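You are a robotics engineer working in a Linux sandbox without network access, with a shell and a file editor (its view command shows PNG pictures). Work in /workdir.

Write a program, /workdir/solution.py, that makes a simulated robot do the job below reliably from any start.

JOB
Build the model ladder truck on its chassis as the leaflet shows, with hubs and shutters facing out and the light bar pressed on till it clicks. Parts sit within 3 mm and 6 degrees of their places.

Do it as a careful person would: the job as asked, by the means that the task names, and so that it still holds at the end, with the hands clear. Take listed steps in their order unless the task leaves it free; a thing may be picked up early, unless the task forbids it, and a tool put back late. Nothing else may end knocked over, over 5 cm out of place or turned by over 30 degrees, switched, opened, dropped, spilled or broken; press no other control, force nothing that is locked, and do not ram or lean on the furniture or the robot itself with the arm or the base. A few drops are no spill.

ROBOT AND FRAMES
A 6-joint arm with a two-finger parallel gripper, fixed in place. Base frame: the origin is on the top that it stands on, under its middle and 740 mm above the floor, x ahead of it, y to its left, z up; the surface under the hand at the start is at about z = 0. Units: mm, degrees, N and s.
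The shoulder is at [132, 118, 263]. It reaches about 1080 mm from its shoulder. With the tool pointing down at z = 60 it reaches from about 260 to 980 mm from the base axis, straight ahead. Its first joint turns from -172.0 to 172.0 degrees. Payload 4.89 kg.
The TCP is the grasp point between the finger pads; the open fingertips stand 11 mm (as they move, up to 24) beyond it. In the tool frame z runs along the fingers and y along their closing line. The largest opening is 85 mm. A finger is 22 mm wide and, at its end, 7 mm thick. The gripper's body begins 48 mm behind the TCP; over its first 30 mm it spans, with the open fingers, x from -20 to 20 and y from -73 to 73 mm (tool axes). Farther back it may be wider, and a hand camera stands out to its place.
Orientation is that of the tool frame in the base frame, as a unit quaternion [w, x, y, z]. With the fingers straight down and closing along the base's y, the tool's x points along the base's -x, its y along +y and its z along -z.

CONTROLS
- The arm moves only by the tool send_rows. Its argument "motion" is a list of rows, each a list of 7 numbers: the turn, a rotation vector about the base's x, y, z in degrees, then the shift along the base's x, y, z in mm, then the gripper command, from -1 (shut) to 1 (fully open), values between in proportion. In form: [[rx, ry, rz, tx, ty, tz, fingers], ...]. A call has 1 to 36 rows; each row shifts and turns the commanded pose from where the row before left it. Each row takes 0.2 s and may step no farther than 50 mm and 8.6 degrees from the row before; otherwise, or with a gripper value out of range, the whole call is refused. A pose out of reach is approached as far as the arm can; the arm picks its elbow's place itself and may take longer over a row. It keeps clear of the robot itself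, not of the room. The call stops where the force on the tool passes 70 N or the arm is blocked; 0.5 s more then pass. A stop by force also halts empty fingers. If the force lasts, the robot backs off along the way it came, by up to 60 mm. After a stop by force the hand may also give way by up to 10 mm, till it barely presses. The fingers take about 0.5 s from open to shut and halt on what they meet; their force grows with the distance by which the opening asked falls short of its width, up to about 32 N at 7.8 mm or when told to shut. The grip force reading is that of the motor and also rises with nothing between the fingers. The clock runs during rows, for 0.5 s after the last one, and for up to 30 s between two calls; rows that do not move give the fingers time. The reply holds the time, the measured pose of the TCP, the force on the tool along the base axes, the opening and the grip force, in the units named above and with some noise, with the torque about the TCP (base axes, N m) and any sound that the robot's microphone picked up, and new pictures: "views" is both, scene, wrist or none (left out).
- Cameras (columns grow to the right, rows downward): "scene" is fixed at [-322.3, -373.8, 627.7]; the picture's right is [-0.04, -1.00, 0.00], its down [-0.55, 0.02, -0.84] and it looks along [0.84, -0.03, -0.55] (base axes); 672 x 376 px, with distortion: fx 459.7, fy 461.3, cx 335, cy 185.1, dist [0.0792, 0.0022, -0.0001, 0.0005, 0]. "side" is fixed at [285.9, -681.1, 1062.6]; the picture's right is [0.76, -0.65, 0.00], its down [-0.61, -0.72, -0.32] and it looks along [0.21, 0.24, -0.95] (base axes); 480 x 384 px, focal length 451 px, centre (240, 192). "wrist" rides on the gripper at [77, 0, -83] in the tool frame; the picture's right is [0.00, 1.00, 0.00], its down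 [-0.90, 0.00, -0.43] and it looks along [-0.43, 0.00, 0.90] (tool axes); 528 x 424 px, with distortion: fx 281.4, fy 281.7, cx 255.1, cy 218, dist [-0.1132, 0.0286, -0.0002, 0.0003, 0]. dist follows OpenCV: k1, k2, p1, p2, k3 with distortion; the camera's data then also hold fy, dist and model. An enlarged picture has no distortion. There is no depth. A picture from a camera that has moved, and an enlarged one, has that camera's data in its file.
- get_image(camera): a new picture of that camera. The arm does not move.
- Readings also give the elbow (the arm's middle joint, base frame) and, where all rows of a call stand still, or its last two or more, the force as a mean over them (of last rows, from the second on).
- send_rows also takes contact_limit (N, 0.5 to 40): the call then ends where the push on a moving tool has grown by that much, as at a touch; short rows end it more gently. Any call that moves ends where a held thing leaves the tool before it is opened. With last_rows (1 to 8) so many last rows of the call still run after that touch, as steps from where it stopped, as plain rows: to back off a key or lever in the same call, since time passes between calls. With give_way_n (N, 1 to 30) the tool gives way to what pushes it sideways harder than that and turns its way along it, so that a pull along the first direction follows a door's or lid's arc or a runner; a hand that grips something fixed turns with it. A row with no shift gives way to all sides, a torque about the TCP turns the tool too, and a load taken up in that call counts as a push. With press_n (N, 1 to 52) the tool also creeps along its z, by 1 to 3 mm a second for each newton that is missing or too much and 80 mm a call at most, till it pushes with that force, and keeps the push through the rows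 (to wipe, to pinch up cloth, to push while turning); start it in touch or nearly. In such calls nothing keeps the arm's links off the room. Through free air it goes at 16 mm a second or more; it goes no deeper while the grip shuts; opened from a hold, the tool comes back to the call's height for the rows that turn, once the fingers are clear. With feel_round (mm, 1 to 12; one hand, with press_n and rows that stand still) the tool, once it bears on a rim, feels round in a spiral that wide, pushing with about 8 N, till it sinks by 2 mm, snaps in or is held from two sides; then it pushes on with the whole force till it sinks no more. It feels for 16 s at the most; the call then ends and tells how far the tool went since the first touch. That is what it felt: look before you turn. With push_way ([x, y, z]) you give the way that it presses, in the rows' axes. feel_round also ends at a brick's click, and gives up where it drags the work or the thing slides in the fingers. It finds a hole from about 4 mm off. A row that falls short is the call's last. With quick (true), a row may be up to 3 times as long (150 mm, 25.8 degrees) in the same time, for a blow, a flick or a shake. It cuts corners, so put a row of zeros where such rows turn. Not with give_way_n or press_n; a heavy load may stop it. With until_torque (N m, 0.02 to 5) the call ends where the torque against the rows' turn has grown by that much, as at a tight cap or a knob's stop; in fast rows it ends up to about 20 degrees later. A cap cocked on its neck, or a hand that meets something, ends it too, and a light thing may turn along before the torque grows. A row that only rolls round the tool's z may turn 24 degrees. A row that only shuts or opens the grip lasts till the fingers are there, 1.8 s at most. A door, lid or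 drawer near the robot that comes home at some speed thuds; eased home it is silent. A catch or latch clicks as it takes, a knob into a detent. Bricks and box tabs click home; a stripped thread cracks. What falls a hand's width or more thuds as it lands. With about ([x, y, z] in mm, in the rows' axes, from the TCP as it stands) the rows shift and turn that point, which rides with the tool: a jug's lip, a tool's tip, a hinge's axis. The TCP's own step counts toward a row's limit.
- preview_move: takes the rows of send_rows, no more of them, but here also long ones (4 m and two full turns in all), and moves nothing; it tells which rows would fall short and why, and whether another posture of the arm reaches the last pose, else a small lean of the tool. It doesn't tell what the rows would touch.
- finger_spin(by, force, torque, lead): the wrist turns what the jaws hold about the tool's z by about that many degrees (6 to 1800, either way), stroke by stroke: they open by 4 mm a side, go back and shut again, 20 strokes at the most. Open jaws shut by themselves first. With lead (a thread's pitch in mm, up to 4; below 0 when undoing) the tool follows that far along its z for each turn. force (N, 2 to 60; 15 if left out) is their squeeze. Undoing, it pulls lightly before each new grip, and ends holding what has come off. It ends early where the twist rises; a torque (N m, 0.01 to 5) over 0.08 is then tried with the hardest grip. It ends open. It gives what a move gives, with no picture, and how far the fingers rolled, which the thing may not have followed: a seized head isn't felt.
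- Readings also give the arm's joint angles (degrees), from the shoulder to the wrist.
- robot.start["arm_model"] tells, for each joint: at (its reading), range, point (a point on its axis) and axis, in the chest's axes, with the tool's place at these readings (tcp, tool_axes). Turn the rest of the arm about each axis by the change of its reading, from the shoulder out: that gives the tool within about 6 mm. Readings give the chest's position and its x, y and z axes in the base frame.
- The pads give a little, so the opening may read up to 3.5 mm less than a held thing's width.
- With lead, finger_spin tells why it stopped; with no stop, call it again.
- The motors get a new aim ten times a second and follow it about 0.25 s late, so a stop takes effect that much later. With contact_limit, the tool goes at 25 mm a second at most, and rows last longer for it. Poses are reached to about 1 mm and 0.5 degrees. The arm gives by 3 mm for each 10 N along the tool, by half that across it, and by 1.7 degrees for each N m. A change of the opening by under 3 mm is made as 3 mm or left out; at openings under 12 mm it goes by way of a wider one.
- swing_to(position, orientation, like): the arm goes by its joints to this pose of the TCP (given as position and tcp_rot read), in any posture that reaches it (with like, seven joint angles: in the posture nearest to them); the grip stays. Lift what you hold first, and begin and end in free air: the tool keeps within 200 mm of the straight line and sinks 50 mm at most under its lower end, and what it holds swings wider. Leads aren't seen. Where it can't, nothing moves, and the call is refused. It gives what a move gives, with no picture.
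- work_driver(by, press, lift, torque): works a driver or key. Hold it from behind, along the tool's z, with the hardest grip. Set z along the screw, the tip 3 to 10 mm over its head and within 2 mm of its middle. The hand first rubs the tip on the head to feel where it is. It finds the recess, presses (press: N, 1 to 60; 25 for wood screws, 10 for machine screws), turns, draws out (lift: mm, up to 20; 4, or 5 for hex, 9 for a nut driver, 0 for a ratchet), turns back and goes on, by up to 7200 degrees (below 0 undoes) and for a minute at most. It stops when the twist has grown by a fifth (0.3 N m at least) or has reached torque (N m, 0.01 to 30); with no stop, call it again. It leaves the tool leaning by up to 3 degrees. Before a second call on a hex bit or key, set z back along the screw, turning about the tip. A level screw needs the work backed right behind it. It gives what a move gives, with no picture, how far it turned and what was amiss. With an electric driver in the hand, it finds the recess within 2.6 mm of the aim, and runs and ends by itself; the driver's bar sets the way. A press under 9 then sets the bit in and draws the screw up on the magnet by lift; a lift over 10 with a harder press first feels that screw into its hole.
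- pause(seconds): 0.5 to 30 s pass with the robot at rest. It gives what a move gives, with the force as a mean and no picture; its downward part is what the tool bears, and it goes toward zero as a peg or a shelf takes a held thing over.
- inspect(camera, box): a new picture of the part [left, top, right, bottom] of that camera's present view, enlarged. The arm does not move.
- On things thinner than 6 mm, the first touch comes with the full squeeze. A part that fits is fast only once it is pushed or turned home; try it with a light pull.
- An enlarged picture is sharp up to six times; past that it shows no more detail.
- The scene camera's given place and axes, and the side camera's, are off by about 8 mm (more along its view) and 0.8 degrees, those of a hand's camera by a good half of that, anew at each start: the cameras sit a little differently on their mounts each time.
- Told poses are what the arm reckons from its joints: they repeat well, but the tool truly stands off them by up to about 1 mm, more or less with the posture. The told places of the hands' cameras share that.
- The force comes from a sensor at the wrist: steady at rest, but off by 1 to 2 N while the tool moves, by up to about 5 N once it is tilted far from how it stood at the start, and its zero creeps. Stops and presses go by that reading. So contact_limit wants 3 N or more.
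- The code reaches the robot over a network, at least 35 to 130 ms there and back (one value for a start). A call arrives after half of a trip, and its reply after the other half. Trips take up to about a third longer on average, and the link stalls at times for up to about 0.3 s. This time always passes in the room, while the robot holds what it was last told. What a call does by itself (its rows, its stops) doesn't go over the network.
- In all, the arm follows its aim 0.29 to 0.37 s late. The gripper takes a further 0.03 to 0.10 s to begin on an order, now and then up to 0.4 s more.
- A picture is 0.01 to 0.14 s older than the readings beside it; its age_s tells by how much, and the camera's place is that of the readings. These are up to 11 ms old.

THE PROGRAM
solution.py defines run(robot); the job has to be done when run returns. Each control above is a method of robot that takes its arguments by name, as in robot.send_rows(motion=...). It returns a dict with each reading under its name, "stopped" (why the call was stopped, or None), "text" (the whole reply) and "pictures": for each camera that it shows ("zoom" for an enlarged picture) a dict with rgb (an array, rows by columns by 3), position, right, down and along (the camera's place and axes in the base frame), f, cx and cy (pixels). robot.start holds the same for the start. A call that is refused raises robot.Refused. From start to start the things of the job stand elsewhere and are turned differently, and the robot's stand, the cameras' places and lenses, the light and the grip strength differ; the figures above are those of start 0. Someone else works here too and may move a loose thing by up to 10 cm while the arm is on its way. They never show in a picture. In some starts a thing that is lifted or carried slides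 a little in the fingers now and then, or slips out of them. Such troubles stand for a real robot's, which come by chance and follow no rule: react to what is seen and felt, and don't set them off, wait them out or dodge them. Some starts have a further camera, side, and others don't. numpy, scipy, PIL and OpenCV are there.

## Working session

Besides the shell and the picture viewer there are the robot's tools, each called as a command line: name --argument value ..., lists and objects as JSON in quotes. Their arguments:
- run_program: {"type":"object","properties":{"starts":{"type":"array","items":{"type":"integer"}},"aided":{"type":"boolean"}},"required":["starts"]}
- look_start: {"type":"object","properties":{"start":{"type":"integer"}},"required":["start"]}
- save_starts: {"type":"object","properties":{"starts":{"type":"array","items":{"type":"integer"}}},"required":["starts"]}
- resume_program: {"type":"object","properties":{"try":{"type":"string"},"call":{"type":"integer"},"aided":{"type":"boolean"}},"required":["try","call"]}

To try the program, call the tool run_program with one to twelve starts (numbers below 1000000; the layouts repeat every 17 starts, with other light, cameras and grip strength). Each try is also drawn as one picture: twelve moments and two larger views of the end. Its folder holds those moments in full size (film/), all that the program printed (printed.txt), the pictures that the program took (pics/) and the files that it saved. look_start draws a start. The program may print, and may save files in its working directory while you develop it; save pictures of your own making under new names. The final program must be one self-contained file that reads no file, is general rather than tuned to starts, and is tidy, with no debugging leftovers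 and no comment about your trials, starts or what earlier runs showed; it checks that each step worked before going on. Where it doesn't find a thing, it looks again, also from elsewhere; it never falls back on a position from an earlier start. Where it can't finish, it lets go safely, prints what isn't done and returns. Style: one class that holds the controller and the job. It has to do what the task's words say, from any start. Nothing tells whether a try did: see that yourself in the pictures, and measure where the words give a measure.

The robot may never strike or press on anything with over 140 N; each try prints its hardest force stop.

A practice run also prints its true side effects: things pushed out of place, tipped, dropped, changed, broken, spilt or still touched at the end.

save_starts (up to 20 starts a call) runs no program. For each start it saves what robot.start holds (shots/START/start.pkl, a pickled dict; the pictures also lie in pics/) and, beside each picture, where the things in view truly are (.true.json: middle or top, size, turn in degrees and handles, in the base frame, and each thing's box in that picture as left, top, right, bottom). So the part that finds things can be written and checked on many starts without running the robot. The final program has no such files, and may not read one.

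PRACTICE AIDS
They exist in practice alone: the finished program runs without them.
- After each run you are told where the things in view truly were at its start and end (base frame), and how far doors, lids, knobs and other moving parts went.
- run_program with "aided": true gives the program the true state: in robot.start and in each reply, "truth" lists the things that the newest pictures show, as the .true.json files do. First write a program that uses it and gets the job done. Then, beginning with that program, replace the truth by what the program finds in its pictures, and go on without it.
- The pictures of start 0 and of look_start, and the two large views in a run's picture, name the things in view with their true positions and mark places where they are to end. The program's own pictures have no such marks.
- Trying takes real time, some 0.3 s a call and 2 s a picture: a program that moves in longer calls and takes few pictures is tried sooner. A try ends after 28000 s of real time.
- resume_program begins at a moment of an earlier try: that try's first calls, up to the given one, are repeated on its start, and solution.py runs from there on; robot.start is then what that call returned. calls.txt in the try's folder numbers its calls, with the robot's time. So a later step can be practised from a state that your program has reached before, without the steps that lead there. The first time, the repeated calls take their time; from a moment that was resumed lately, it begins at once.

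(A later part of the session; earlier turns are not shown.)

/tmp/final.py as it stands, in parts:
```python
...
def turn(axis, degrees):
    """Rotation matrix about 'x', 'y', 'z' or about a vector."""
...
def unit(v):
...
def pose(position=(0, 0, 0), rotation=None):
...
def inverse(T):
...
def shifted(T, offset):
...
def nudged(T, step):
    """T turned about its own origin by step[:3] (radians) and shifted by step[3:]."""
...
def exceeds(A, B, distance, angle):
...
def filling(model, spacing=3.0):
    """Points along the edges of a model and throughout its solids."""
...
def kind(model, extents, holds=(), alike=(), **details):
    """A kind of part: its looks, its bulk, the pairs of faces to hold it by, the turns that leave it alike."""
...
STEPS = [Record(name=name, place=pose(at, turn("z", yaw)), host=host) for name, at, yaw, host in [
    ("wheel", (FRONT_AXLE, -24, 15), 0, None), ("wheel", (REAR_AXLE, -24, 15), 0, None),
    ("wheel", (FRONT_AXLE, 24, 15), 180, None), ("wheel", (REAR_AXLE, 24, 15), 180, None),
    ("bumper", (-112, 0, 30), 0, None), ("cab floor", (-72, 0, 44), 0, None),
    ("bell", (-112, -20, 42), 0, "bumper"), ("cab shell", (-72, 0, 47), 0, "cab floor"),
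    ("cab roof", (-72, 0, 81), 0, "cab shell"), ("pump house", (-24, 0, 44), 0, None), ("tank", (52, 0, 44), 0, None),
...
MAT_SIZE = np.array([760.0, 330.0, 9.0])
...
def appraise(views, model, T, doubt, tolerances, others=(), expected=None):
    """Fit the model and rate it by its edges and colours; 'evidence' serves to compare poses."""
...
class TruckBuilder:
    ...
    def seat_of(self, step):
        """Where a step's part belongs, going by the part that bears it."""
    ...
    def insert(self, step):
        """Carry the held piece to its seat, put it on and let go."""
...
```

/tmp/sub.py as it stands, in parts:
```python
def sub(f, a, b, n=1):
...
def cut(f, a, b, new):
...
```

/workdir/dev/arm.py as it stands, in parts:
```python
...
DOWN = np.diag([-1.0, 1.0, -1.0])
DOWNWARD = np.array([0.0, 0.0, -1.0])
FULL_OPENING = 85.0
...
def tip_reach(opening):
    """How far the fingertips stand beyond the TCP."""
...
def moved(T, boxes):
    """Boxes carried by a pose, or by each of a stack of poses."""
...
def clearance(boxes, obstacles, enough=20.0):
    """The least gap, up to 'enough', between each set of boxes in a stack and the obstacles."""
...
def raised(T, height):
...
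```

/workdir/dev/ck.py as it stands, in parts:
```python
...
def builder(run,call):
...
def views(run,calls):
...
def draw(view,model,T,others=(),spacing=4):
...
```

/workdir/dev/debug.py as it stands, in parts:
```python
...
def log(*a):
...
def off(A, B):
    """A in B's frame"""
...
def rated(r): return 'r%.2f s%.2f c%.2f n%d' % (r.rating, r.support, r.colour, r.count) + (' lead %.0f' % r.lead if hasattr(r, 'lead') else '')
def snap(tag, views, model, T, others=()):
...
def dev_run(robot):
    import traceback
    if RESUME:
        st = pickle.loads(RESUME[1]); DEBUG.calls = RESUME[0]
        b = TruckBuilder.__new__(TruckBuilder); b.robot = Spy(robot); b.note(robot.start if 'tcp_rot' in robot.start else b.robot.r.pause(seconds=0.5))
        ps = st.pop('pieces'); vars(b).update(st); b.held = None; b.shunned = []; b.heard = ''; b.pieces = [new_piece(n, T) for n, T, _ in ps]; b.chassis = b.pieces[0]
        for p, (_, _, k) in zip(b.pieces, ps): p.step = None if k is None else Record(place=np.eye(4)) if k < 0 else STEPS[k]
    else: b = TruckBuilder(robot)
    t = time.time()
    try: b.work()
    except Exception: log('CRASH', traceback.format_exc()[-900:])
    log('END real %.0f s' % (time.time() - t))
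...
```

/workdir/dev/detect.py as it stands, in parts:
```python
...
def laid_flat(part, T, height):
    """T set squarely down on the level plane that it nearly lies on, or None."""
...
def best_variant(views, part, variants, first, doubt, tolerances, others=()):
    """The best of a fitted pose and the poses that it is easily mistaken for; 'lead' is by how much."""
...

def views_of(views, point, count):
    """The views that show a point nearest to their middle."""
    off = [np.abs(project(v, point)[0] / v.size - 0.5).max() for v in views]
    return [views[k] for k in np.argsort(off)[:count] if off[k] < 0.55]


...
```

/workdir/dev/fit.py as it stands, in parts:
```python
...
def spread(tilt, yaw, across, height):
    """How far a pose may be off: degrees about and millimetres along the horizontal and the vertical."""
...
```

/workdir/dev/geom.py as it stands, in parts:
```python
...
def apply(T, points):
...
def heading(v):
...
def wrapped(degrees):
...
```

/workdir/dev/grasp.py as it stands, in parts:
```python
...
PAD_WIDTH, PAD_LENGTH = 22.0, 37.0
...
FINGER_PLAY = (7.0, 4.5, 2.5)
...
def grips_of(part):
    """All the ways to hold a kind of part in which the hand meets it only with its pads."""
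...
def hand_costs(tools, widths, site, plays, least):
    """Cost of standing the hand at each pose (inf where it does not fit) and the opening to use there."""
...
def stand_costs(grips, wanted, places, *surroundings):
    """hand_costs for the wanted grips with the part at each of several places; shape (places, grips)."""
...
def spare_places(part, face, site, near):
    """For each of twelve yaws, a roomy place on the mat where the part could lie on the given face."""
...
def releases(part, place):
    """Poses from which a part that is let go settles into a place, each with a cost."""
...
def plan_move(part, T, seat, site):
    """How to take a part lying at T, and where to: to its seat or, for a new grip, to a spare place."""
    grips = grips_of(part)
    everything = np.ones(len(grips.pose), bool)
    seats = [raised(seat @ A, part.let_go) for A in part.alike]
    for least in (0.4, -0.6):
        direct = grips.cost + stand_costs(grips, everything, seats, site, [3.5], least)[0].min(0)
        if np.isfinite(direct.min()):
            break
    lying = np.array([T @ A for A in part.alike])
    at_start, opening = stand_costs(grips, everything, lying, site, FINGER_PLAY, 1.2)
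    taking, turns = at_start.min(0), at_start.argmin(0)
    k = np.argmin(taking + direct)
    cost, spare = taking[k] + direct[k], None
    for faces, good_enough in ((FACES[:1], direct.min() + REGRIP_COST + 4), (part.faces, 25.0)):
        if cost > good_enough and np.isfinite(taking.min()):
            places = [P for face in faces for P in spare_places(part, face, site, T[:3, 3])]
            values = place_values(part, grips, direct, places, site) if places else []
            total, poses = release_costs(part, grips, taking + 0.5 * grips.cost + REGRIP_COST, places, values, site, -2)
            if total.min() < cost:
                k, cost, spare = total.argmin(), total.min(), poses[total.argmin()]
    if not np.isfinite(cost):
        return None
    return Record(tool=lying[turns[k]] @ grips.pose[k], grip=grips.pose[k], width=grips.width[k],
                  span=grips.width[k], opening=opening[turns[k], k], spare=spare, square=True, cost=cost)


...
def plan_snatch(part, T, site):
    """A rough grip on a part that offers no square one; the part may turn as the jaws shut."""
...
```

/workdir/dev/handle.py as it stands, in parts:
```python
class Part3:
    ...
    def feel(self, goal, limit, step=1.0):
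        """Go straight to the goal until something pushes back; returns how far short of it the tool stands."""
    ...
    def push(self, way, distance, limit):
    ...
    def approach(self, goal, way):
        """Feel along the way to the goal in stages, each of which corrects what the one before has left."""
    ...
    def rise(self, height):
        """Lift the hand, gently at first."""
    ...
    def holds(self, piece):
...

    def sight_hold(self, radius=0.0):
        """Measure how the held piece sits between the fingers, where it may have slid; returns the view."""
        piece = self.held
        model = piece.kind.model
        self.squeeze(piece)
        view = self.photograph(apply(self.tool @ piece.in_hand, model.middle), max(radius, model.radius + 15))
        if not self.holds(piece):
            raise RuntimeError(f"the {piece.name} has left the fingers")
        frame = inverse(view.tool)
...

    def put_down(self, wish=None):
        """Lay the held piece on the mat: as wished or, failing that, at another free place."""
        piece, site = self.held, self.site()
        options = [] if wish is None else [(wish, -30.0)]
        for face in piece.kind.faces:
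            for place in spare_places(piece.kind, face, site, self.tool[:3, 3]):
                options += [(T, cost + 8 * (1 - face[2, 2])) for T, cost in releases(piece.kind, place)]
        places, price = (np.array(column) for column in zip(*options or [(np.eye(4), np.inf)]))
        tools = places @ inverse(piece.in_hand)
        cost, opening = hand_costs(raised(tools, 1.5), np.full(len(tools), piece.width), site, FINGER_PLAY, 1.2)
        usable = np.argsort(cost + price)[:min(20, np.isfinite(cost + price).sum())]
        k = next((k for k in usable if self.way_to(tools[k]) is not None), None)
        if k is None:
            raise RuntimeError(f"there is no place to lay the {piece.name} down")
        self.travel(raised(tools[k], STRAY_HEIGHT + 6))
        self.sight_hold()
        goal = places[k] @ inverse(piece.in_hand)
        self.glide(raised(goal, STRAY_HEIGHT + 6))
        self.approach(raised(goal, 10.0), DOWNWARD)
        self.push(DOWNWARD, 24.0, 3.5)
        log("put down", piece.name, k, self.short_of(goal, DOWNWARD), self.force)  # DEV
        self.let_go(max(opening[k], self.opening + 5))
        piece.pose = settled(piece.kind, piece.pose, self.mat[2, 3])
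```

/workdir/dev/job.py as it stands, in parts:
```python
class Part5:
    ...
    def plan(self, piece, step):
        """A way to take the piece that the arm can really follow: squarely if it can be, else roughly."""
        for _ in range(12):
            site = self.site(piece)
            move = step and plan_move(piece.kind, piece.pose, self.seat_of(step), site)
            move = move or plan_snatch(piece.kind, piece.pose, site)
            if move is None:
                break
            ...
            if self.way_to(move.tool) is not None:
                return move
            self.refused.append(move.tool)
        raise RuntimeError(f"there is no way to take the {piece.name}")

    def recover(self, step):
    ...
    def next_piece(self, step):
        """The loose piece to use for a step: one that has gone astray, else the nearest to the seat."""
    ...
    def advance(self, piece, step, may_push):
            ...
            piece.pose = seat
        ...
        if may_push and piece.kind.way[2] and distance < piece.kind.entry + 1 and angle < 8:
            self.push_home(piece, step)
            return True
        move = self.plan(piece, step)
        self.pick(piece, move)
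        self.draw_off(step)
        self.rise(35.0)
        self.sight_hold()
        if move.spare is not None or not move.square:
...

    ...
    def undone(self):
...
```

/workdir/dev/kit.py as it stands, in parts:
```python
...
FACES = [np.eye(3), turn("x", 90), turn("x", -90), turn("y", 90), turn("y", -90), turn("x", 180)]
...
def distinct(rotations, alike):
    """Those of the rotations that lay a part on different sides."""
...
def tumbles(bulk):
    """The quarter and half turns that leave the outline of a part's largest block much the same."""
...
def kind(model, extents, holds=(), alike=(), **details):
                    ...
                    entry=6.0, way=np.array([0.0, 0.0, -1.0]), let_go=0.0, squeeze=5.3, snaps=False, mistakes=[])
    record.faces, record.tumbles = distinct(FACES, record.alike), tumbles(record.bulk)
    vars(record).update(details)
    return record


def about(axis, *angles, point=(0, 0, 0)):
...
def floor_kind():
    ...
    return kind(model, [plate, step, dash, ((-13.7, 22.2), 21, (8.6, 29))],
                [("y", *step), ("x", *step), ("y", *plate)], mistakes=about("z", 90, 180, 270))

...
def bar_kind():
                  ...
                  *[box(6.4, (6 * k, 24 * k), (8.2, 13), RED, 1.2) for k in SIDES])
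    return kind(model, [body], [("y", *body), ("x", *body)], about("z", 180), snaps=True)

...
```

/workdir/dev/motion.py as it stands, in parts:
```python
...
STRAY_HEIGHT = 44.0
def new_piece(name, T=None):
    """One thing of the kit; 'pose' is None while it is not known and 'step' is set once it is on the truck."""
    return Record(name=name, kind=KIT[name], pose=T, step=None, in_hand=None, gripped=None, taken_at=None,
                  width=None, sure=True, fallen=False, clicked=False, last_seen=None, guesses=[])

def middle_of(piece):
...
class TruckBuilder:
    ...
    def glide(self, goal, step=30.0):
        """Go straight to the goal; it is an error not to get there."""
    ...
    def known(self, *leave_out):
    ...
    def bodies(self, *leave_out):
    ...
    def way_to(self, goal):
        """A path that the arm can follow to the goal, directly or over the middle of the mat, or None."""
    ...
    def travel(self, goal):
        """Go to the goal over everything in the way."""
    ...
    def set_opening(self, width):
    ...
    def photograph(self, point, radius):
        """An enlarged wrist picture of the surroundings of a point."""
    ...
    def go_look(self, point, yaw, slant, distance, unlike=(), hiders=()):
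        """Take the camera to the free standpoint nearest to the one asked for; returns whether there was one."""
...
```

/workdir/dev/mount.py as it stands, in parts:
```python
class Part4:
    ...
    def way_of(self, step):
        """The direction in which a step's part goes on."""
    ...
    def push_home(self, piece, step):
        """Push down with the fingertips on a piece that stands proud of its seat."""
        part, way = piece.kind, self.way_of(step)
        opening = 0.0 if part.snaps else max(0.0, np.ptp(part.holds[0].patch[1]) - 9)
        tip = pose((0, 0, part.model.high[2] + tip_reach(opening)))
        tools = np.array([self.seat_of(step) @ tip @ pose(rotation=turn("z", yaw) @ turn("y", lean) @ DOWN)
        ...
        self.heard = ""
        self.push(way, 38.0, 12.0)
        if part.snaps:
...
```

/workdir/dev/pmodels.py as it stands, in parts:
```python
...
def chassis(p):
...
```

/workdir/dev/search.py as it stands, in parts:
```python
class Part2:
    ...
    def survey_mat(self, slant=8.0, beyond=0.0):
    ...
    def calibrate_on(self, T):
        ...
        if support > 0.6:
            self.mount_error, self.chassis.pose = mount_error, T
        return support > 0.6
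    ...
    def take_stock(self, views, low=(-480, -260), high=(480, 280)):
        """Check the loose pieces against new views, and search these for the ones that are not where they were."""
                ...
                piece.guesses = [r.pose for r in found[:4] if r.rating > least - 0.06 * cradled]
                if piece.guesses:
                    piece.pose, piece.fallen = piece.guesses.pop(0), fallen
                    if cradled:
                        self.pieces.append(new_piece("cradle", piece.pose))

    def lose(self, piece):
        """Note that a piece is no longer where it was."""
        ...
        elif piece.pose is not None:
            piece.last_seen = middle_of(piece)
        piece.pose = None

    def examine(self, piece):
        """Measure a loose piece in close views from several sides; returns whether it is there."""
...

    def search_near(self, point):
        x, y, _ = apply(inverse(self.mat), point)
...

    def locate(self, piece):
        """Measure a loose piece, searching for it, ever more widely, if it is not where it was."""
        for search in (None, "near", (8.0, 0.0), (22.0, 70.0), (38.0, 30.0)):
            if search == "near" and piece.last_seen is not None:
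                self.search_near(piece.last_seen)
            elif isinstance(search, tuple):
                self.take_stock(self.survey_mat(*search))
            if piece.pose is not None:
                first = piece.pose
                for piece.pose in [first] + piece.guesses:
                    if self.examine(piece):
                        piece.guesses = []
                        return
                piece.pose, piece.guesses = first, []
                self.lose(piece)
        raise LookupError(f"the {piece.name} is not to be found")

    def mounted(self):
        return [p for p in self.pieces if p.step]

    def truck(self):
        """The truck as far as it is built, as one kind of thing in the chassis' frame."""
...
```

```bash
cd /workdir && cat /tmp/tfar.txt; ls runs/029_start113/ck | sort -n | tail -3; cat dev/fit.py | head -50; cat > /tmp/a2.py <<'E'
import sys; sys.path.insert(0,'/workdir/dev')
from ck import *
ck=sorted(int(f.split('/')[-1][:-4]) for f in glob.glob('/workdir/runs/029_start113/ck/*'))[-1]
b=builder('029_start113',ck)
vs=views('029_start113',range(1434,1448)); print(len(vs))
p=[q for q in b.pieces if q.name=='upper ladder'][0]; step=STEPS[-1]; seat=b.seat_of(step); others=b.bodies(p); model=p.kind.model
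tol=(3,2,1.2,.8,.5,.35)
rng=np.random.default_rng(0); out=[]
t=time.time()
for k in range(60):
    d=np.r_[np.radians(rng.normal(size=3)*[25,3,3]),rng.normal(size=3)*[5,3,3]+[0,0,3]]
    T=seat@pose(model.middle)@nudged(np.eye(4),d)@pose(-model.middle)
    r=appraise(vs[:3],model,T,spread(10,5,4,3),tol,others); out.append(r)
out.sort(key=lambda r:-r.evidence)
print(time.time()-t)
for r in out[:12]: print(rated(r),round(r.evidence),off(r.pose@pose(model.middle),seat@pose(model.middle)))
cv2.imwrite('/tmp/m.png',np.hstack([cv2.resize(draw(v,model,out[0].pose,others),(620,500)) for v in vs[:3]]))
E
python /tmp/a2.py
```

```text
0 locker r927 a-9 [w13+14 tip [0. 0. 3.] lean 0 c8.5] r474 a-8 [w13+14 tip [-0.  0. 24.] lean 0 c4.4]
2 tank r1064 a79 [w30+22 tip [-1.  0. 15.] lean 25 SNATCH 23 tilt 20 dir [ 0.  1. -0.] 3s c8.9]
2 locker r970 a-6 [w13+14 tip [-6.  0.  3.] lean 0 c8.7] r520 a-1 [w13+14 tip [-0.  0. 24.] lean 0 c4.4]
3 locker r1055 a88 [w13+23 tip [ 0. -0. 13.] lean 25 SNATCH 22 tilt 20 dir [-0.  1.  0.] 2s c7.3]
4 locker r972 a-16 [w13+14 tip [-3.  0.  3.] lean 0 c8.6] r829 a-0 [w13+14 tip [-0.  0. 24.] lean 0 c4.4]
5 locker r969 a-6 [w13+14 tip [-6.  0.  3.] lean 0 c8.7] r520 a-1 [w13+14 tip [-0.  0. 24.] lean 0 c4.4]
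5 locker r1004 a12 [w13+14 tip [2. 0. 5.] lean 10 c9.0] r520 a-1 [w13+14 tip [-0.  0. 24.] lean 0 c4.4]
6 bumper r542 a14 [w18+14 tip [ 0. -0.  2.] lean 41 c27.2] r550 a14 [w18+14 tip [ 0. -6.  9.] lean 50 c14.8] r570 a45 [w58+14 tip [3. 0. 2.] lean 0 c1.7]
6 tank r1097 a-71 [w30+26 tip [ 1.  0. 17.] lean 36 SNATCH 28 tilt -20 dir [ 0. -1.  0.] 3s c10.6]
6 locker r1101 a-5 [w13+14 tip [-40.   0.   8.] lean 20 c11.8] r569 a-1 [w13+14 tip [-0.  0. 24.] lean 0 c4.4]
7 locker r1025 a-8 [w13+14 tip [-13.   0.  14.] lean 10 c9.5] r573 a-6 [w13+14 tip [-0.  0. 24.] lean 0 c4.4]
7 locker r1097 a90 [w13+29 tip [-3. -0. 19.] lean 41 SNATCH 40 tilt 30 dir [ 0. -1. -0.] 3s c11.9]
7 deck r1000 a87 [w58+26 tip [-2.  0.  3.] lean 30 SNATCH 23 tilt 0 dir [ 0. -1.  0.] 3s c12.7]
10 locker r1027 a-8 [w13+14 tip [-19.   0.   5.] lean 10 c9.7] r574 a-6 [w13+14 tip [-0.  0. 24.] lean 0 c4.4]
10 locker r1021 a-5 [w13+14 tip [-12.   0.   5.] lean 10 c9.4] r574 a-6 [w13+14 tip [-0.  0. 24.] lean 0 c4.4]
11 tank r1091 a68 [w30+24 tip [-0.  0. 17.] lean 36 SNATCH 25 tilt 20 dir [-0.  1. -0.] 2s c10.4]
11 locker r1025 a-8 [w13+14 tip [-13.   0.  14.] lean 10 c9.5] r571 a-2 [w13+14 tip [-0.  0. 24.] lean 0 c4.4]
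11 locker r989 a-84 [w13+25 tip [ 2. -0.  6.] lean 15 SNATCH 21 tilt 0 dir [-0. -1. -0.] 2s c3.9]
11 deck r1059 a-70 [w58+27 tip [15. -0.  5.] lean 40 SNATCH 27 tilt 0 dir [-0.  1. -0.] 2s c18.9]
12 locker r976 a-9 [w13+14 tip [-9.  0.  3.] lean 0 c8.8] r523 a-7 [w13+14 tip [-0.  0. 24.] lean 0 c4.4]
12 locker r1078 a87 [w13+19 tip [-0. -0. 19.] lean 30 SNATCH 30 tilt -30 dir [-0.  1. -0.] 2s c9.1]
12 ladder rest r540 a73 [w36+14 tip [ 4.  0. 10.] lean 1 c15.2] r502 a-84 [w36+14 tip [-3.  0. 13.] lean 50 c10.9]

real	2m24.438s
user	4m23.510s
sys	0m4.922s
1323.pkl
1366.pkl
1407.pkl
from arm import *


def spread(tilt, yaw, across, height):
    """How far a pose may be off: degrees about and millimetres along the horizontal and the vertical."""
    return np.r_[np.radians([tilt, tilt, yaw]), across, across, height]


def scale(view, point):
    """Pixels per millimetre at a point."""
    return view.f / max(project(view, point)[1], 20.0)


def matches_for(views, model, T, tolerance, others):
    found = []
    for view in views:
        pixels = max(0.7, tolerance * scale(view, apply(T, model.middle)))
        match = match_edges(view, model, T, int(2.5 * pixels + 2), 6, others)
        match.tolerance, match.floor = pixels, max(pixels, 0.5 * scale(view, apply(T, model.middle)))
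        if len(match.local):
            found.append(match)
    return found


def fit(views, model, T, doubt, tolerances, others=(), expected=None):
    """Move the model from T onto the edges in the views; 'doubt' is the spread about the expected pose."""
    expected = T if expected is None else expected
    for tolerance in tolerances:
        matches = matches_for(views, model, T, tolerance, others)
        for _ in range(4):
            H, b = np.diag(doubt ** -2.0), difference(expected, T) / doubt ** 2
            for match in matches:
                points = apply(T, match.local)
                error, weight, gradient = edge_errors(match, points, match.tolerance)
                J = np.c_[np.cross(points - T[:3, 3], gradient), gradient]
                weight = weight / (4 * match.floor ** 2)
                H, b = H + J.T @ (J * weight[:, None]), b + J.T @ (weight * error)
            T = nudged(T, np.linalg.solve(H, b))
    weights = np.concatenate([[]] + [edge_errors(m, apply(T, m.local), m.tolerance)[1] for m in matches])
    return Record(pose=squared(T), count=len(weights), support=weights.sum() / (len(weights) + 5))


def calibrate(stations, model, T):
    """The camera's true place on its mount, and the model's pose, from groups of views taken round it."""
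    mount, wobble = np.eye(4), np.zeros((len(stations), 6))
    doubt = np.r_[spread(0.3, 5, 20, 10), spread(0.6, 0.6, 5, 6), np.tile(spread(0.03, 0.03, 0.3, 0.3), len(stations))]
    first = T
    for tolerance in (8, 6, 4, 3, 2, 1.4, 1, 0.7, 0.5, 0.35):
        groups = [matches_for(views, model, T, tolerance, ()) for views in stations]
        for _ in range(3):
4
14.743050813674927
r0.67 s0.76 c0.88 n1063 265 [-0.86 -0.44  3.5  21.38 -0.17 -0.19]
r0.66 s0.76 c0.88 n1069 263 [-0.88 -0.45  3.52 21.59 -0.17 -0.17]
r0.66 s0.75 c0.88 n1067 259 [-0.88 -0.45  3.54 21.63 -0.17 -0.17]
r0.66 s0.75 c0.88 n1068 258 [-0.88 -0.45  3.53 21.61 -0.18 -0.17]
r0.66 s0.75 c0.88 n1068 258 [-0.88 -0.44  3.54 21.68 -0.17 -0.17]
r0.66 s0.75 c0.88 n1068 258 [-0.88 -0.45  3.54 21.63 -0.18 -0.17]
r0.66 s0.75 c0.87 n1069 258 [-0.88 -0.44  3.54 21.7  -0.18 -0.17]
r0.66 s0.75 c0.88 n1067 257 [-0.89 -0.45  3.54 21.71 -0.17 -0.17]
r0.66 s0.75 c0.87 n1070 257 [-0.88 -0.45  3.55 21.7  -0.17 -0.17]
r0.66 s0.75 c0.87 n1070 257 [-0.88 -0.44  3.54 21.73 -0.18 -0.17]
r0.66 s0.75 c0.88 n1067 257 [-0.88 -0.45  3.54 21.63 -0.18 -0.18]
r0.66 s0.75 c0.87 n1070 256 [-0.88 -0.45  3.55 21.7  -0.17 -0.17]
```

```bash
cd /workdir && cat dev/sub.py && grep -n "def directions" -A6 dev/geom.py && grep -n "def nudged" -A6 dev/geom.py && cat > /tmp/e1.py <<'E'
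import sys; sys.path.insert(0,'/workdir/dev')
from sub import *
# --- examine / locate
cut('search.py','    def examine(self, piece):','    def search_near(self, point):','''    def examine(self, piece, T):
        """Measure a loose piece in close views from several sides, beginning with the guess T."""
        part, others, views = piece.kind, self.bodies(piece), []
        point = apply(T, part.model.middle)
        across = heading(T[:3, 1 if abs(T[2, 1]) < 0.7 else 2])
        across += 180 * (abs(wrapped(across - heading(-self.tool[:3, 0]))) > 90)
        doubt, tolerances = spread(10 if piece.fallen else 4, 5, 4, 3), (3, 2, 1.2, 0.8, 0.5, 0.35)
        variants, seen = part.mistakes + part.tumbles * piece.fallen, Record(pose=T, rating=0.0)
        for yaw, slant in ((25, 12), (-30, 48), (150, 48), (70, 48)):
            if self.go_look(point, across + yaw, slant, max(185.0, 2.6 * part.model.radius), views, others):
                views.append(self.photograph(point, part.model.radius + 18))
            if len(views) > 1 + piece.fallen:
                seen = appraise(views, part.model, T, doubt, tolerances, others)
                if piece.fallen and seen.rating < 0.55:
                    seen = best_variant(views, part, jolts(part.model), seen, doubt, tolerances, others)
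                seen = best_variant(views, part, variants, seen, spread(2, 3, 2, 2), tolerances[1:], others)
                log("examine", piece.name, rated(seen), off(seen.pose, T))  # DEV
                if seen.lead > 40 or seen.rating < 0.25:
                    break
        level = laid_flat(part, seen.pose, self.mat[2, 3])
        if level is not None and seen.rating:
            seen = appraise(views, part.model, level, spread(0.1, 2, 2, 0.4), tolerances[-3:], others)
        if views: snap("examine " + piece.name, views, part.model, seen.pose, others)  # DEV
        return seen

''')
cut('search.py','    def locate(self, piece):','    def mounted(self):','''    def locate(self, piece):
        """Measure a loose piece, searching for it, ever more widely, if it is not where it was."""
        likeliest = Record(pose=None, rating=0.42)
        for search in (None, "near", (8.0, 0.0), (22.0, 70.0), (38.0, 30.0)):
            if search == "near" and piece.last_seen is not None:
                self.search_near(piece.last_seen)
            elif isinstance(search, tuple):
                self.take_stock(self.survey_mat(*search))
            guesses, piece.guesses = [T for T in (piece.pose, *piece.guesses) if T is not None], []
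            for T in guesses:
                seen = self.examine(piece, T)
                if seen.rating > (0.5 if piece.fallen else 0.42):
                    piece.pose = seen.pose
                    return
                likeliest = max(likeliest, seen, key=lambda r: r.rating)
            self.lose(piece)
        piece.pose = likeliest.pose
        if piece.pose is None:
            raise LookupError(f"the {piece.name} is not to be found")

''')
sub('search.py','''                if piece.guesses:
                    piece.pose, piece.fallen = piece.guesses.pop(0), fallen
                    if cradled:
                        self.pieces.append(new_piece("cradle", piece.pose))
''','''                piece.fallen = fallen and (piece.fallen or bool(piece.guesses))
                if piece.guesses and found[0].rating > 0.5:
                    piece.pose = piece.guesses.pop(0)
                    if cradled:
                        self.pieces.append(new_piece("cradle", piece.pose))
''')
sub('detect.py','''def views_of(views, point, count):''','''def jolts(model):
    """Small motions of a model, by some millimetres at its rim, from which to begin a fit afresh."""
    size = model.high - model.low
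    turning = np.minimum(10 / np.sqrt(size @ size - size ** 2), 0.45)
    steps = np.random.default_rng(0).normal(size=(30, 6)) * np.r_[turning, 4, 4, 4]
    return [nudged(pose(model.middle), step) @ pose(-model.middle) for step in steps]


def views_of(views, point, count):''')
E
python /tmp/e1.py; grep -n "fallen" dev/search.py dev/handle.py dev/job.py | cut -c1-170
```

```text
def sub(f, a, b, n=1):
    s=open('/workdir/dev/'+f).read(); assert s.count(a)>=1, (f,a); open('/workdir/dev/'+f,'w').write(s.replace(a,b) if n==0 else s.replace(a,b,n))
def cut(f, a, b, new):
    s=open('/workdir/dev/'+f).read(); i=s.index(a); j=len(s) if b is None else s.index(b,i); open('/workdir/dev/'+f,'w').write(s[:i]+new+s[j:])
66:def directions(count):
67-    """Unit vectors spread evenly over the sphere."""
68-    z, angle = 1 - (2 * np.arange(count) + 1) / count, np.arange(count) * np.pi * (3 - 5 ** 0.5)
69-    return np.c_[np.sqrt(1 - z * z) * np.cos(angle), np.sqrt(1 - z * z) * np.sin(angle), z]
70-
71-
72-def nudged(T, step):
72:def nudged(T, step):
73-    """T turned about its own origin by step[:3] (radians) and shifted by step[3:]."""
74-    return pose(T[:3, 3] + step[3:], cv2.Rodrigues(np.array(step[:3], float))[0] @ T[:3, :3])
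75-
76-
77-def difference(A, B):
78-    """The step that nudges B onto A."""
dev/search.py:84:        for fallen, least in ((False, 0.56), (True, 0.35)):
dev/search.py:85:            for piece in (p for p in missing if p.pose is None and (fallen or not p.fallen)):
dev/search.py:86:                cradled = not fallen and piece.name == "wheel"
dev/search.py:88:                found = detect(plan, KIT["cradled wheel"] if cradled else piece.kind, known, leaflet, fallen)
dev/search.py:89:                log("search", piece.name, fallen, np.array([r.rating for r in found[:4]]), *[np.r_[apply(inverse(self.mat), r.pose[:3, 3]), r.pose[2, :3]
dev/search.py:91:                piece.fallen = fallen and (piece.fallen or bool(piece.guesses))
dev/search.py:100:            piece.last_seen, piece.fallen, self.held = self.tool[:3, 3] + 20 * self.tool[:3, 2], True, None
dev/search.py:111:        doubt, tolerances = spread(10 if piece.fallen else 4, 5, 4, 3), (3, 2, 1.2, 0.8, 0.5, 0.35)
dev/search.py:112:        variants, seen = part.mistakes + part.tumbles * piece.fallen, Record(pose=T, rating=0.0)
dev/search.py:116:            if len(views) > 1 + piece.fallen:
dev/search.py:118:                if piece.fallen and seen.rating < 0.55:
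dev/search.py:146:                if seen.rating > (0.5 if piece.fallen else 0.42):
dev/handle.py:72:        piece.fallen = piece.fallen or not move.square
dev/handle.py:124:        piece.fallen = True
dev/job.py:48:        if piece.pose is None and piece.fallen and np.linalg.norm((piece.last_seen - seat[:3, 3])[:2]) < 70:
```

```bash
cd /workdir && cat > /tmp/e2.py <<'E'
import sys; sys.path.insert(0,'/workdir/dev')
from sub import *
sub('search.py','if seen.rating > (0.5 if piece.fallen else 0.42):','if seen.rating > (0.5 if piece.fallen and not piece.sure else 0.42):')
sub('search.py','''            piece.last_seen = middle_of(piece)
        piece.pose = None
''','''            piece.last_seen = middle_of(piece)
        piece.pose, piece.sure = None, False
''')
sub('search.py','self.mount_error, self.chassis.pose = mount_error, T','self.mount_error, self.chassis.pose, self.chassis.sure = mount_error, T, True')
sub('motion.py','width=None, sure=True,','width=None, sure=False,')
sub('debug.py',"b.chassis = b.pieces[0]\n","b.chassis = b.pieces[0]; b.chassis.sure = True\n")
sub('job.py','''        if piece.pose is None and piece.fallen and np.linalg.norm((piece.last_seen - seat[:3, 3])[:2]) < 70:
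''','''        if piece.pose is None and piece.taken_at is not None and np.hypot(*(piece.last_seen - seat[:3, 3])[:2]) < 70:
''')
# --- put_down
cut('handle.py','    def put_down(self, wish=None):',"        self.travel(raised(tools[k], STRAY_HEIGHT + 6))",'''    def put_down(self, wish=None):
        """Lay the held piece on the mat: as wished or, failing that, at another free place."""
        piece, site = self.held, self.site()
        options = [] if wish is None else [(wish, -30.0)]
        for face in piece.kind.faces:
            for place in spare_places(piece.kind, face, site, self.tool[:3, 3]):
                options += [(T @ A, cost + 8 * (1 - face[2, 2]))
                            for T, cost in releases(piece.kind, place) for A in piece.kind.alike]
        for place in spare_places(piece.kind, DOWN @ piece.in_hand[:3, :3], site, self.tool[:3, 3]):
            options += [(raised(place, drop), 40.0 + drop) for drop in (0.0, 5.0, 10.0)]
        places, price = (np.array(column) for column in zip(*options or [(np.eye(4), np.inf)]))
        tools = places @ inverse(piece.in_hand)
        cost, opening = hand_costs(raised(tools, 1.5), np.full(len(tools), piece.width), site, FINGER_PLAY, 1.2)
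        usable = np.argsort(cost + price)[:min(20, np.isfinite(cost + price).sum())]
        k = next((k for k in usable if self.way_to(tools[k]) is not None), None)
        if k is None:
            raise RuntimeError(f"there is no place to lay the {piece.name} down")
''')
# --- push_home
sub('kit.py','''    record.faces, record.tumbles = distinct(FACES, record.alike), tumbles(record.bulk)
''','''    record.faces, record.tumbles = distinct(FACES, record.alike), tumbles(record.bulk)
    record.stance = np.ptp(record.holds[0].patch[1]) - 9 if holds else 0.0
''')
sub('kit.py','''[("y", *step), ("x", *step), ("y", *plate)], mistakes=about("z", 90, 180, 270))''','''[("y", *step), ("x", *step), ("y", *plate)], mistakes=about("z", 90, 180, 270), stance=20.0)''')
sub('kit.py','about("z", 180), snaps=True)','about("z", 180), snaps=True, stance=0.0)')
sub('mount.py','''        part, way = piece.kind, self.way_of(step)
        opening = 0.0 if part.snaps else max(0.0, np.ptp(part.holds[0].patch[1]) - 9)
''','''        part, way, opening = piece.kind, self.way_of(step), piece.kind.stance
''')
sub('mount.py','self.push(way, 38.0, 12.0)','self.push(way, 26.0, 12.0)')
sub('job.py','''            self.push_home(piece, step)
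''','''            if distance > 1.2 or angle > 2.0 or piece.kind.snaps:
                self.push_home(piece, step)
''')
E
python /tmp/e2.py; sed -n '/^def kind/,/^def about/p' dev/kit.py
```

```text
def kind(model, extents, holds=(), alike=(), **details):
    """A kind of part: its looks, its bulk, the pairs of faces to hold it by, the turns that leave it alike."""
    record = Record(model=model, bulk=blocks(*extents), alike=[np.eye(4), *alike],
                    holds=[Record(axis="xyz".index(axis), patch=spans(*patch)) for axis, *patch in holds],
                    entry=6.0, way=np.array([0.0, 0.0, -1.0]), let_go=0.0, squeeze=5.3, snaps=False, mistakes=[])
    record.faces, record.tumbles = distinct(FACES, record.alike), tumbles(record.bulk)
    record.stance = np.ptp(record.holds[0].patch[1]) - 9 if holds else 0.0
    vars(record).update(details)
    return record


def about(axis, *angles, point=(0, 0, 0)):
```

```bash
cd /workdir && cat >> dev/grasp.py <<'E'


def plan_shove(part, T, site):
    """Where the shut fingers begin and end a level push that takes a part to where it can be gripped, or None."""
    grips, middle, options = grips_of(part), apply(T, part.model.middle), []
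    points, bulk = apply(T, filling(part.model)) - middle, moved(raised(T, 2.0), part.bulk)
    tight = min(0.0, clearance(bulk, site.things)) - 1.5
    for yaw, length in itertools.product(heading(T[:3, np.abs(T[2, :3]).argmin()]) + np.arange(0, 360, 15), (30, 60)):
        way = turn("z", yaw)[:, 0]
        local = points @ turn("z", yaw)
        strip = local[np.abs(local[:, 1]) < 8]
        rear = strip[strip[:, 0] < strip[:, 0].min() + 4]
        swept = moved(np.array([pose(way * s) for s in np.linspace(0, length, 7)]), bulk)
        off_mat = np.abs(apply(inverse(site.mat), middle + np.outer((0, length), way))[:, :2]) - MAT_SIZE[:2] / 2
        if clearance(swept, site.things).min() < tight or off_mat[1].max() > max(off_mat[0].max(), -25):
            continue
        for depth, flip in itertools.product((3.5, 6.0, 9.0), (0, 180)):
            tip = middle + way * (strip[:, 0].min() - PAD_WIDTH / 2 - 4) + [0, 0, rear[:, 2].max() - depth]
            tools = np.array([pose(tip + way * s + [0, 0, tip_reach(0)], turn("z", yaw + flip) @ DOWN)
                              for s in np.linspace(0, length + 4, 5)])
            cost = hand_costs(tools, np.zeros(len(tools)), site, [0.0], 1.0)[0].mean() + 12 / depth + length / 30
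            options.append(Record(start=tools[0], end=tools[-1], pose=shifted(T, way * length), cost=cost))
    options = sorted((o for o in options if np.isfinite(o.cost)), key=lambda o: o.cost)[:40]
    for option in options:
        taking = stand_costs(grips, np.ones(len(grips.pose), bool), [option.pose], site, FINGER_PLAY, 1.2)[0]
        option.cost += min(30.0, np.min(taking + grips.cost))
    return min(options, key=lambda o: o.cost, default=None)
E
cat > /tmp/e3.py <<'E'
import sys; sys.path.insert(0,'/workdir/dev')
from sub import *
sub('handle.py','''    def sight_hold(self, radius=0.0):''','''    def shove(self, piece):
        """Push a piece that the fingers cannot get round to where it has more room."""
        push = plan_shove(piece.kind, piece.pose, self.site(piece))
        if push is None:
            raise RuntimeError(f"there is no way to take the {piece.name}")
        log("shove", piece.name, push.start[:3, 3], push.end[:3, 3] - push.start[:3, 3], push.cost)  # DEV
        self.set_opening(0.0)
        self.travel(raised(push.start, STRAY_HEIGHT))
        self.shunned.append(push.start)
        self.approach(push.start, DOWNWARD)
        short = self.feel(push.end, 6.0, 4.0)
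        way = unit(push.end[:3, 3] - push.start[:3, 3])
        piece.pose, piece.fallen, piece.sure = shifted(push.pose, -short * way), True, False
        self.glide(shifted(self.target, -4 * way))
        self.rise(50.0)

    def sight_hold(self, radius=0.0):''')
sub('job.py','''        """A way to take the piece that the arm can really follow: squarely if it can be, else roughly."""''','''        """A way to take the piece that the arm can really follow: squarely if it can be, else roughly, or None."""''')
sub('job.py','''            move = step and plan_move(piece.kind, piece.pose, self.seat_of(step), site)
''','''            move = plan_move(piece.kind, piece.pose, self.seat_of(step), site)
''')
sub('job.py','''        raise RuntimeError(f"there is no way to take the {piece.name}")
''','''        return None
''')
sub('job.py','''        move = self.plan(piece, step)
''','''        move = self.plan(piece, step)
        if move is None:
            self.shove(piece)
            return False
''')
E
python /tmp/e3.py; grep -n "self.plan(" dev/*.py; python dev/build.py; ls runs/029_start116/ck | sort -n | tail -3; grep -n "=====" runs/029_start116/log.txt | tail -2; cat > /tmp/a3.py <<'E'
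import sys; sys.path.insert(0,'/workdir/dev')
from ck import *
ck=sorted(int(f.split('/')[-1][:-4]) for f in glob.glob('/workdir/runs/029_start116/ck/*'))[-1]
b=builder('029_start116',ck)
vs=views('029_start116',range(827,839)); print(len(vs))
step=b.undone()[0]; p=b.next_piece(step); print(step.name)
best=None
for yaw in range(0,360,180):
  for dx in (-10,0,10):
    T=b.mat@pose((83.2+dx,15.6,7.9),turn('z',yaw)@turn('x',78))
    r=appraise(vs,p.kind.model,T,spread(10,10,5,3),(5,3,2,1.2,.8,.5),b.bodies(p))
    if best is None or r.evidence>best.evidence: best=r
print(rated(best)); p.pose=best.pose
site=b.site(p); t=time.time()
o=plan_shove(p.kind,p.pose,site); print(time.time()-t)
I=inverse(b.mat)
print(apply(I,middle_of(p)),(I@o.start)[:3,3],(I@o.end)[:3,3],o.cost)
m=plan_move(p.kind,o.pose,b.seat_of(step),site); print(m and (m.cost,m.spare))
# rolled ladder
ck=1407; b=builder('029_start113',ck); p=[q for q in b.pieces if q.name=='upper ladder'][0]; step=STEPS[-1]; seat=b.seat_of(step); model=p.kind.model
vs=views('029_start113',range(1434,1448)); others=b.bodies(p); tol=(3,2,1.2,.8,.5,.35)
seen=appraise(vs[:3],model,seat,spread(10,5,4,3),tol,others); seen=best_variant(vs[:3],p.kind,jolts(model),seen,spread(10,5,4,3),tol,others); print(rated(seen),off(seen.pose,seat)); p.pose=seen.pose
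site=b.site(p)
m=plan_move(p.kind,p.pose,seat,site); print(m and (m.cost,m.spare,m.grip,m.opening))
m=plan_snatch(p.kind,p.pose,site); print(m and (m.cost,m.spare,m.grip,m.opening))
E
python /tmp/a3.py
```

```text
dev/job.py:56:        move = self.plan(piece, step)
522.pkl
709.pkl
746.pkl
193:709 ===== tank
208:746 ===== locker
4
locker
r0.72 s0.82 c0.88 n649
1.8252828121185303
[82.88  1.82 10.12] [155.03 -18.44  35.14] [122.3   -9.25  35.14] 32.65865944669408
None
r0.66 s0.75 c0.88 n1069 lead 255 [-0.85  2.17  4.04 21.61 -0.17 -0.17]
(np.float64(4.484276447158806), None, array([[-1.  ,  0.  ,  0.  , -0.  ],
       [ 0.  ,  1.  ,  0.  ,  0.  ],
       [-0.  ,  0.  , -1.  , 34.79],
       [ 0.  ,  0.  ,  0.  ,  1.  ]]), np.float64(34.1))
(np.float64(5.011525340137174), None, array([[-1.  ,  0.  ,  0.01, -0.12],
       [-0.  ,  1.  , -0.  ,  0.  ],
       [-0.01, -0.  , -1.  , 28.37],
       [ 0.  ,  0.  ,  0.  ,  1.  ]]), np.float64(40.0))
```

```bash
cd /workdir && cat > /tmp/a4.py <<'E'
exec(open('/tmp/a3.py').read().split("site=b.site(p); t=")[0])
site=b.site(p); I=inverse(b.mat); T=p.pose; part=p.kind
print(I@T)
for q in b.known(): 
    c=apply(I,middle_of(q))
    if np.linalg.norm(c[:2]-[83,2])<120: print(q.name,c)
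bulk=moved(raised(T,2),part.bulk); print(clearance(bulk,site.things))
g=grips_of(part)
for s in (0,20,30,45,60,90):
    P=shifted(T,s*T[:3,0]*np.sign((I@T)[0,0]))
    taking=stand_costs(g,np.ones(len(g.pose),bool),[P],site,FINGER_PLAY,1.2)[0]
    print(s,clearance(moved(raised(P,2),part.bulk),site.things),taking.min(), plan_snatch(part,P,site) is not None)
E
python /tmp/a4.py
```

```text
4
locker
r0.72 s0.82 c0.88 n649
[[ 1.    0.01 -0.01 83.04]
 [-0.01  0.24 -0.97 15.45]
 [-0.    0.97  0.24  6.93]
 [ 0.    0.    0.    1.  ]]
chassis [-0.14 80.77 25.08]
wheel [51.68 55.28 29.23]
wheel [ 51.78 105.5   29.12]
tank [51.71 80.58 61.09]
locker [82.88  1.82 10.12]
cradle [ 31.09 -21.87   3.97]
cradle [ 93.17 -21.8    4.19]
cradle [-31.03 -21.94   4.35]
-0.6000399955847922
0 -0.6000399955847922 inf False
20 -0.6000399955847939 0.7924592690736171 False
30 -0.6000399955847922 0.7924592690736102 False
45 -0.6000399955847957 1.0469335536522217 True
60 -0.6000399955847868 0.7924592690736171 True
90 0.08416075973328495 0.7876805137435097 True
```

```bash
cd /workdir && cat > /tmp/e4.py <<'E'
import sys; sys.path.insert(0,'/workdir/dev')
from sub import *
sub('grasp.py','''        strip = local[np.abs(local[:, 1]) < 8]
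''','''        strip = local[np.abs(local[:, 1]) < PAD_WIDTH / 2]
''')
sub('grasp.py','''        for depth, flip in itertools.product((3.5, 6.0, 9.0), (0, 180)):
            tip = middle + way * (strip[:, 0].min() - PAD_WIDTH / 2 - 4) + [0, 0, rear[:, 2].max() - depth]
            tools = np.array([pose(tip + way * s + [0, 0, tip_reach(0)], turn("z", yaw + flip) @ DOWN)
                              for s in np.linspace(0, length + 4, 5)])
''','''        for depth, roll in itertools.product((3.5, 6.0, 9.0), (0, 90, 180, 270)):
            behind = strip[:, 0].min() - (7.5 if roll % 180 else PAD_WIDTH / 2) - 4
            place = middle + way * behind + [0, 0, rear[:, 2].max() - depth + tip_reach(0)]
            tools = np.array([pose(place + way * s, turn("z", yaw + roll) @ DOWN) for s in np.linspace(0, length + 4, 5)])
''')
sub('grasp.py','''    options = sorted((o for o in options if np.isfinite(o.cost)), key=lambda o: o.cost)[:40]
''','''    options = sorted((o for o in options if np.isfinite(o.cost)), key=lambda o: o.cost)[:60]
''')
E
python /tmp/e4.py; python dev/build.py; python /tmp/a3.py | head -6
```

```text
4
locker
r0.72 s0.82 c0.88 n649
5.981908798217773
[82.88  1.82 10.12] [13.36  2.66 34.82] [77.35  1.89 34.82] 6.7556860261139295
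(np.float64(37.087476537618144), array([[   0.97,   -0.  ,    0.26,  401.6 ],
```

```bash
cd /workdir && cat > /tmp/e5.py <<'E'
import sys; sys.path.insert(0,'/workdir/dev')
from sub import *
sub('debug.py',"        ps = st.pop('pieces'); vars(b).update(st);","        if exceeds(b.tool, st['tool'], 5, 3): st.update(tool=b.tool, target=b.tool, grip=float(min(1, 2 * b.opening / FULL_OPENING - 1)))\n        ps = st.pop('pieces'); vars(b).update(st);")
E
python /tmp/e5.py; CK=029_start116:746 python dev/build.py; sed -n 836,840p runs/029_start116/calls.txt | cut -c1-150
```

```text
836 1156.0 s preview_move
837 1158.1 s send_rows
838 1158.2 s inspect
839 1165.9 s send_rows
840 1166.0 s preview_move
```

resume_program --try "029_start116" --call 838 --aided true

```text
start 116: the program ran to its end; ended at 2014 s after 578 calls; force stops 0; side effects: none; picture: runs/030_start116/film.png
truly, at the start (base frame, mm): model truck chassis middle [590.0, -429.0, 34.0], turned -45.0 degrees; model wheel middle [450.0, -435.0, 23.0], turned -45.0 degrees; model wheel middle [494.0, -479.0, 23.0], turned -45.0 degrees; model wheel middle [538.0, -522.0, 23.0], turned -45.0 degrees; model wheel middle [582.0, -566.0, 23.0], turned -45.0 degrees; silver bumper middle [476.0, -281.0, 18.0], turned -45.0 degrees; cab floor middle [416.0, -232.0, 24.0], turned -45.0 degrees; red cab shell middle [349.0, -298.0, 28.0], turned -45.0 degrees; white cab roof middle [288.0, -387.0, 18.0], turned 158.0 degrees; silver pump house middle [213.0, -274.0, 30.0], turned 104.0 degrees; blue water tank middle [839.0, -600.0, 26.0], turned -74.0 degrees; red side locker middle [750.0, -614.0, 23.0], turned -45.0 degrees; red side locker middle [715.0, -639.0, 23.0],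 turned -56.0 degrees; silver top deck middle [667.0, -698.0, 17.0], turned -45.0 degrees; yellow ladder pivot middle [559.0, -714.0, 24.0], turned -118.0 degrees; black ladder rest middle [345.0, -178.0, 22.0], turned -3.0 degrees
truly, at the end (base frame, mm): model truck chassis middle [590.0, -429.0, 34.0], turned -45.0 degrees; model wheel middle [522.0, -395.0, 37.0], turned -45.0 degrees; model wheel middle [556.0, -361.0, 37.0], turned 135.0 degrees; model wheel middle [609.0, -483.0, 37.0], turned 135.0 degrees; model wheel middle [644.0, -448.0, 37.0], turned -45.0 degrees; silver bumper middle [510.0, -350.0, 48.0], turned -46.0 degrees; cab floor middle [538.0, -378.0, 68.0], turned -45.0 degrees; red cab shell middle [538.0, -378.0, 75.0], turned -45.0 degrees; white cab roof middle [538.0, -378.0, 99.0], turned -45.0 degrees; silver pump house middle [573.0, -412.0, 74.0], turned 135.0 degrees; blue water tank middle [627.0, -466.0, 70.0], turned 135.0 degrees; red side locker middle [642.0, -450.0, 67.0], turned 135.0 degrees; red side locker middle [611.0, -481.0, 67.0], turned -45.0 degrees; silver top deck middle [627.0, -466.0, 89.0], turned -45.0 degrees; yellow ladder pivot middle [649.0, -488.0, 105.0], turned -45.0 degrees; black ladder rest middle [573.0, -412.0, 102.0], turned -45.0 degrees
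The truck is built.
```

```bash
cd /workdir && grep -v "truck s\|hold r" runs/030_start116/log.txt | head -50 | cut -c1-190
```

```text
746 ===== locker
752 examine locker r0.05 s0.46 c0.12 n583 lead 57 [  -4.15    4.71    4.72    1.72  -13.96 -179.18]
779 gone: locker r0.02 s0.23 c0.07 n579
779 search locker False [0.31 0.29 0.28 0.28] [96.37 17.59  6.86 -0.1   0.04  0.99]
779 search locker False [0.31 0.29 0.28 0.28] [96.37 17.59  6.86 -0.1   0.04  0.99]
779 search locker True [0.72 0.7  0.35 0.34] [88.78 15.45  8.14 -0.    0.96  0.28]
779 search locker True [0.31 0.3  0.3  0.29] [116.67 190.22  19.39   0.02  -0.29  -0.96]
788 examine locker r0.69 s0.81 c0.85 n457 lead 30 [-5.88 -1.34 -0.46  3.05 -0.    0.16]
791 examine locker r0.71 s0.80 c0.89 n629 lead 28 [-5.77 -1.32 -0.39  3.01 -0.01  0.1 ]
791 shove locker [ 543.83 -493.54   43.91] [ 44.73 -45.77   0.  ] 6.62
827 search locker False []
827 search locker True [0.25 0.24 0.22 0.22] [122.11 162.31  54.8   -1.     0.04   0.05]
890 search locker False [0.62 0.39 0.31] [-239.88   60.45   -0.19    0.      0.01    1.  ]
896 examine locker r0.78 s0.83 c0.95 n352 lead 346 [ 0.03 -0.01  0.54 -0.84  0.34 -0.22]
896 plan w13+14 tip [-0.   0.  24.5] dir [ 0.  0. -1.] lean 0 cost 4.21  
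900 pick locker r0.80 s0.82 c0.98 n122 [-0.68 -0.26  0.06  0.01  0.01  0.  ]
906   shut 13.6 4.9 of 13.4 at [ 0.1   0.49  0.33 -0.    0.02 -0.18] [-0.2  0.9  1.6]
919   touch, short 4.41 [0.6 1.6 0.2] [ 0.02  0.62 -4.41 -0.09 -0.01  0.04]
920   pushed, short 3.21 [0.8 1.5 1.6] [ 0.09  0.26 -3.21 -0.13 -0.11  0.04]
920   centre [-0.12 -0.25]
927 check locker r0.74 s0.77 c0.96 n540 lead 249 [-0.11  0.05 -0.25  0.35 -0.16 -0.04]
927 ===== locker
936 examine locker r0.77 s0.80 c0.96 n516 lead 12 [-1.55  0.56 -3.18 13.35 -0.11  0.13]
939 examine locker r0.70 s0.78 c0.89 n710 lead 12 [-1.39  0.61 -3.3  13.54 -0.2   0.12]
939 plan w28+14 tip [20.   -3.82 14.  ] dir [-0. -1. -0.] lean 0 cost 36.53 [ 0.    1.    0.   16.39] 
943 pick locker r0.82 s0.82 c0.99 n134 [-0.56  0.11  0.21 -0.02  0.16 -0.06]
949   shut 28.0 4.9 of 28.0 at [ 0.13 -0.06 -0.31  0.23  0.59 -0.14] [-0.1  0.8  1.5]
960 put down locker 0 -0.4 [-0.1  0.8  1.6]
971 examine locker r0.63 s0.80 c0.79 n578 lead 15 [ 0.87 -0.27 -0.34  0.23 -0.02 -0.02]
974 examine locker r0.66 s0.79 c0.83 n767 lead 19 [ 0.6  -0.35 -0.39  0.21 -0.01  0.1 ]
974 plan w28+14 tip [ 6.76  1.27 14.  ] dir [ 0.64 -0.77  0.  ] lean 40 cost 31.86 [-1.    0.    0.   67.39] 
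978 pick locker r0.83 s0.83 c1.00 n135 [-0.92  0.05  0.25 -0.01  0.11 -0.  ]
984   shut 28.0 5.3 of 28.0 at [ 0.02  0.51  0.5   0.09  0.08 -0.18] [ 1.1  1.9 -0.8]
995 put down locker 0 0.74 [ 2.6 -1.1  4.5]
1006 examine locker r0.67 s0.71 c0.93 n674 lead 9 [-0.14 -0.57  0.16  0.63  0.05 -0.01]
1009 examine locker r0.68 s0.73 c0.93 n1010 lead 4 [-0.08 -0.48  0.17  0.57  0.03  0.09]
1009 plan w13+14 tip [ 6.47  0.   15.63] dir [ 0.64  0.   -0.77] lean 50 cost 17.09 [0.   0.   1.   9.41] 
1013 pick locker r0.78 s0.79 c0.99 n81 [ 0.01  0.3   0.55 -0.38  0.01 -0.05]
1019   shut 13.2 5.3 of 13.4 at [ 0.33 -0.05  0.13  0.18  0.17  0.15] [-1.1 -0.3  4.2]
1030 put down locker 0 -0.01 [ 1.1  2.4 -1.2]
1042 examine locker r0.71 s0.76 c0.93 n939 lead 66 [-0.06 -0.11  0.14  0.62  0.02  0.09]
1042 plan w13+14 tip [-0.   0.  24.5] dir [ 0.  0. -1.] lean 0 cost 4.21  
1046 pick locker r0.80 s0.83 c0.96 n166 [ 0.36  0.17  0.02 -0.    0.01  0.01]
1052   shut 13.2 4.9 of 13.4 at [-0.12  0.52 -0.36  0.09 -0.13  0.41] [0.1 0.3 1.3]
1065   touch, short 3.02 [0.  1.1 2.4] [-0.36  0.12 -3.02 -0.08 -0.26 -0.23]
1066   pushed, short 2.92 [-0.2  0.9  2.7] [-0.35  0.12 -2.92 -0.04 -0.16 -0.23]
1066   centre [-0.34  0.16]
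1073 check locker r0.68 s0.75 c0.91 n554 lead 285 [-0.23  0.53 -0.18  0.84  0.24  0.53]
1073 ===== deck
1079 examine deck r0.75 s0.77 c0.97 n378 lead 32 [-0.36  0.15 -1.03 -0.4  -0.05 -0.03]
```

```bash
cd /workdir; DROP=0.4 python dev/build.py; cat dev/sum.py
```

```text
"""sum.py run... : the notable lines of the logs"""
import sys,glob,re
for d in sorted(sum((glob.glob('/workdir/runs/%s*'%r) for r in sys.argv[1:]),[])):
    print('#',d.split('/')[-1]); step=''; fin=[]
    for l in open(d+'/log.txt'):
        l=l.rstrip()
        if '=====' in l: step=l.split('===== ')[1]
        elif ' final ' in l: fin.append(re.sub(r'^\d+ final (.*?) r(\S+) .*\] \[(.*)\]$',lambda m:'%s %s %.1f'%(m[1][:9],m[2][1:],sum(float(x)**2 for x in m[3].split())**.5),l))
        elif re.search('DROP|TROUBLE(?!.*dropped)|trouble|FAILED|Error|CRASH|gone|find truck|pushed home|END',l): print(' ',step[:8],re.sub(r'\s+',' ',l)[:135])
    print('  ',' | '.join(fin))
```

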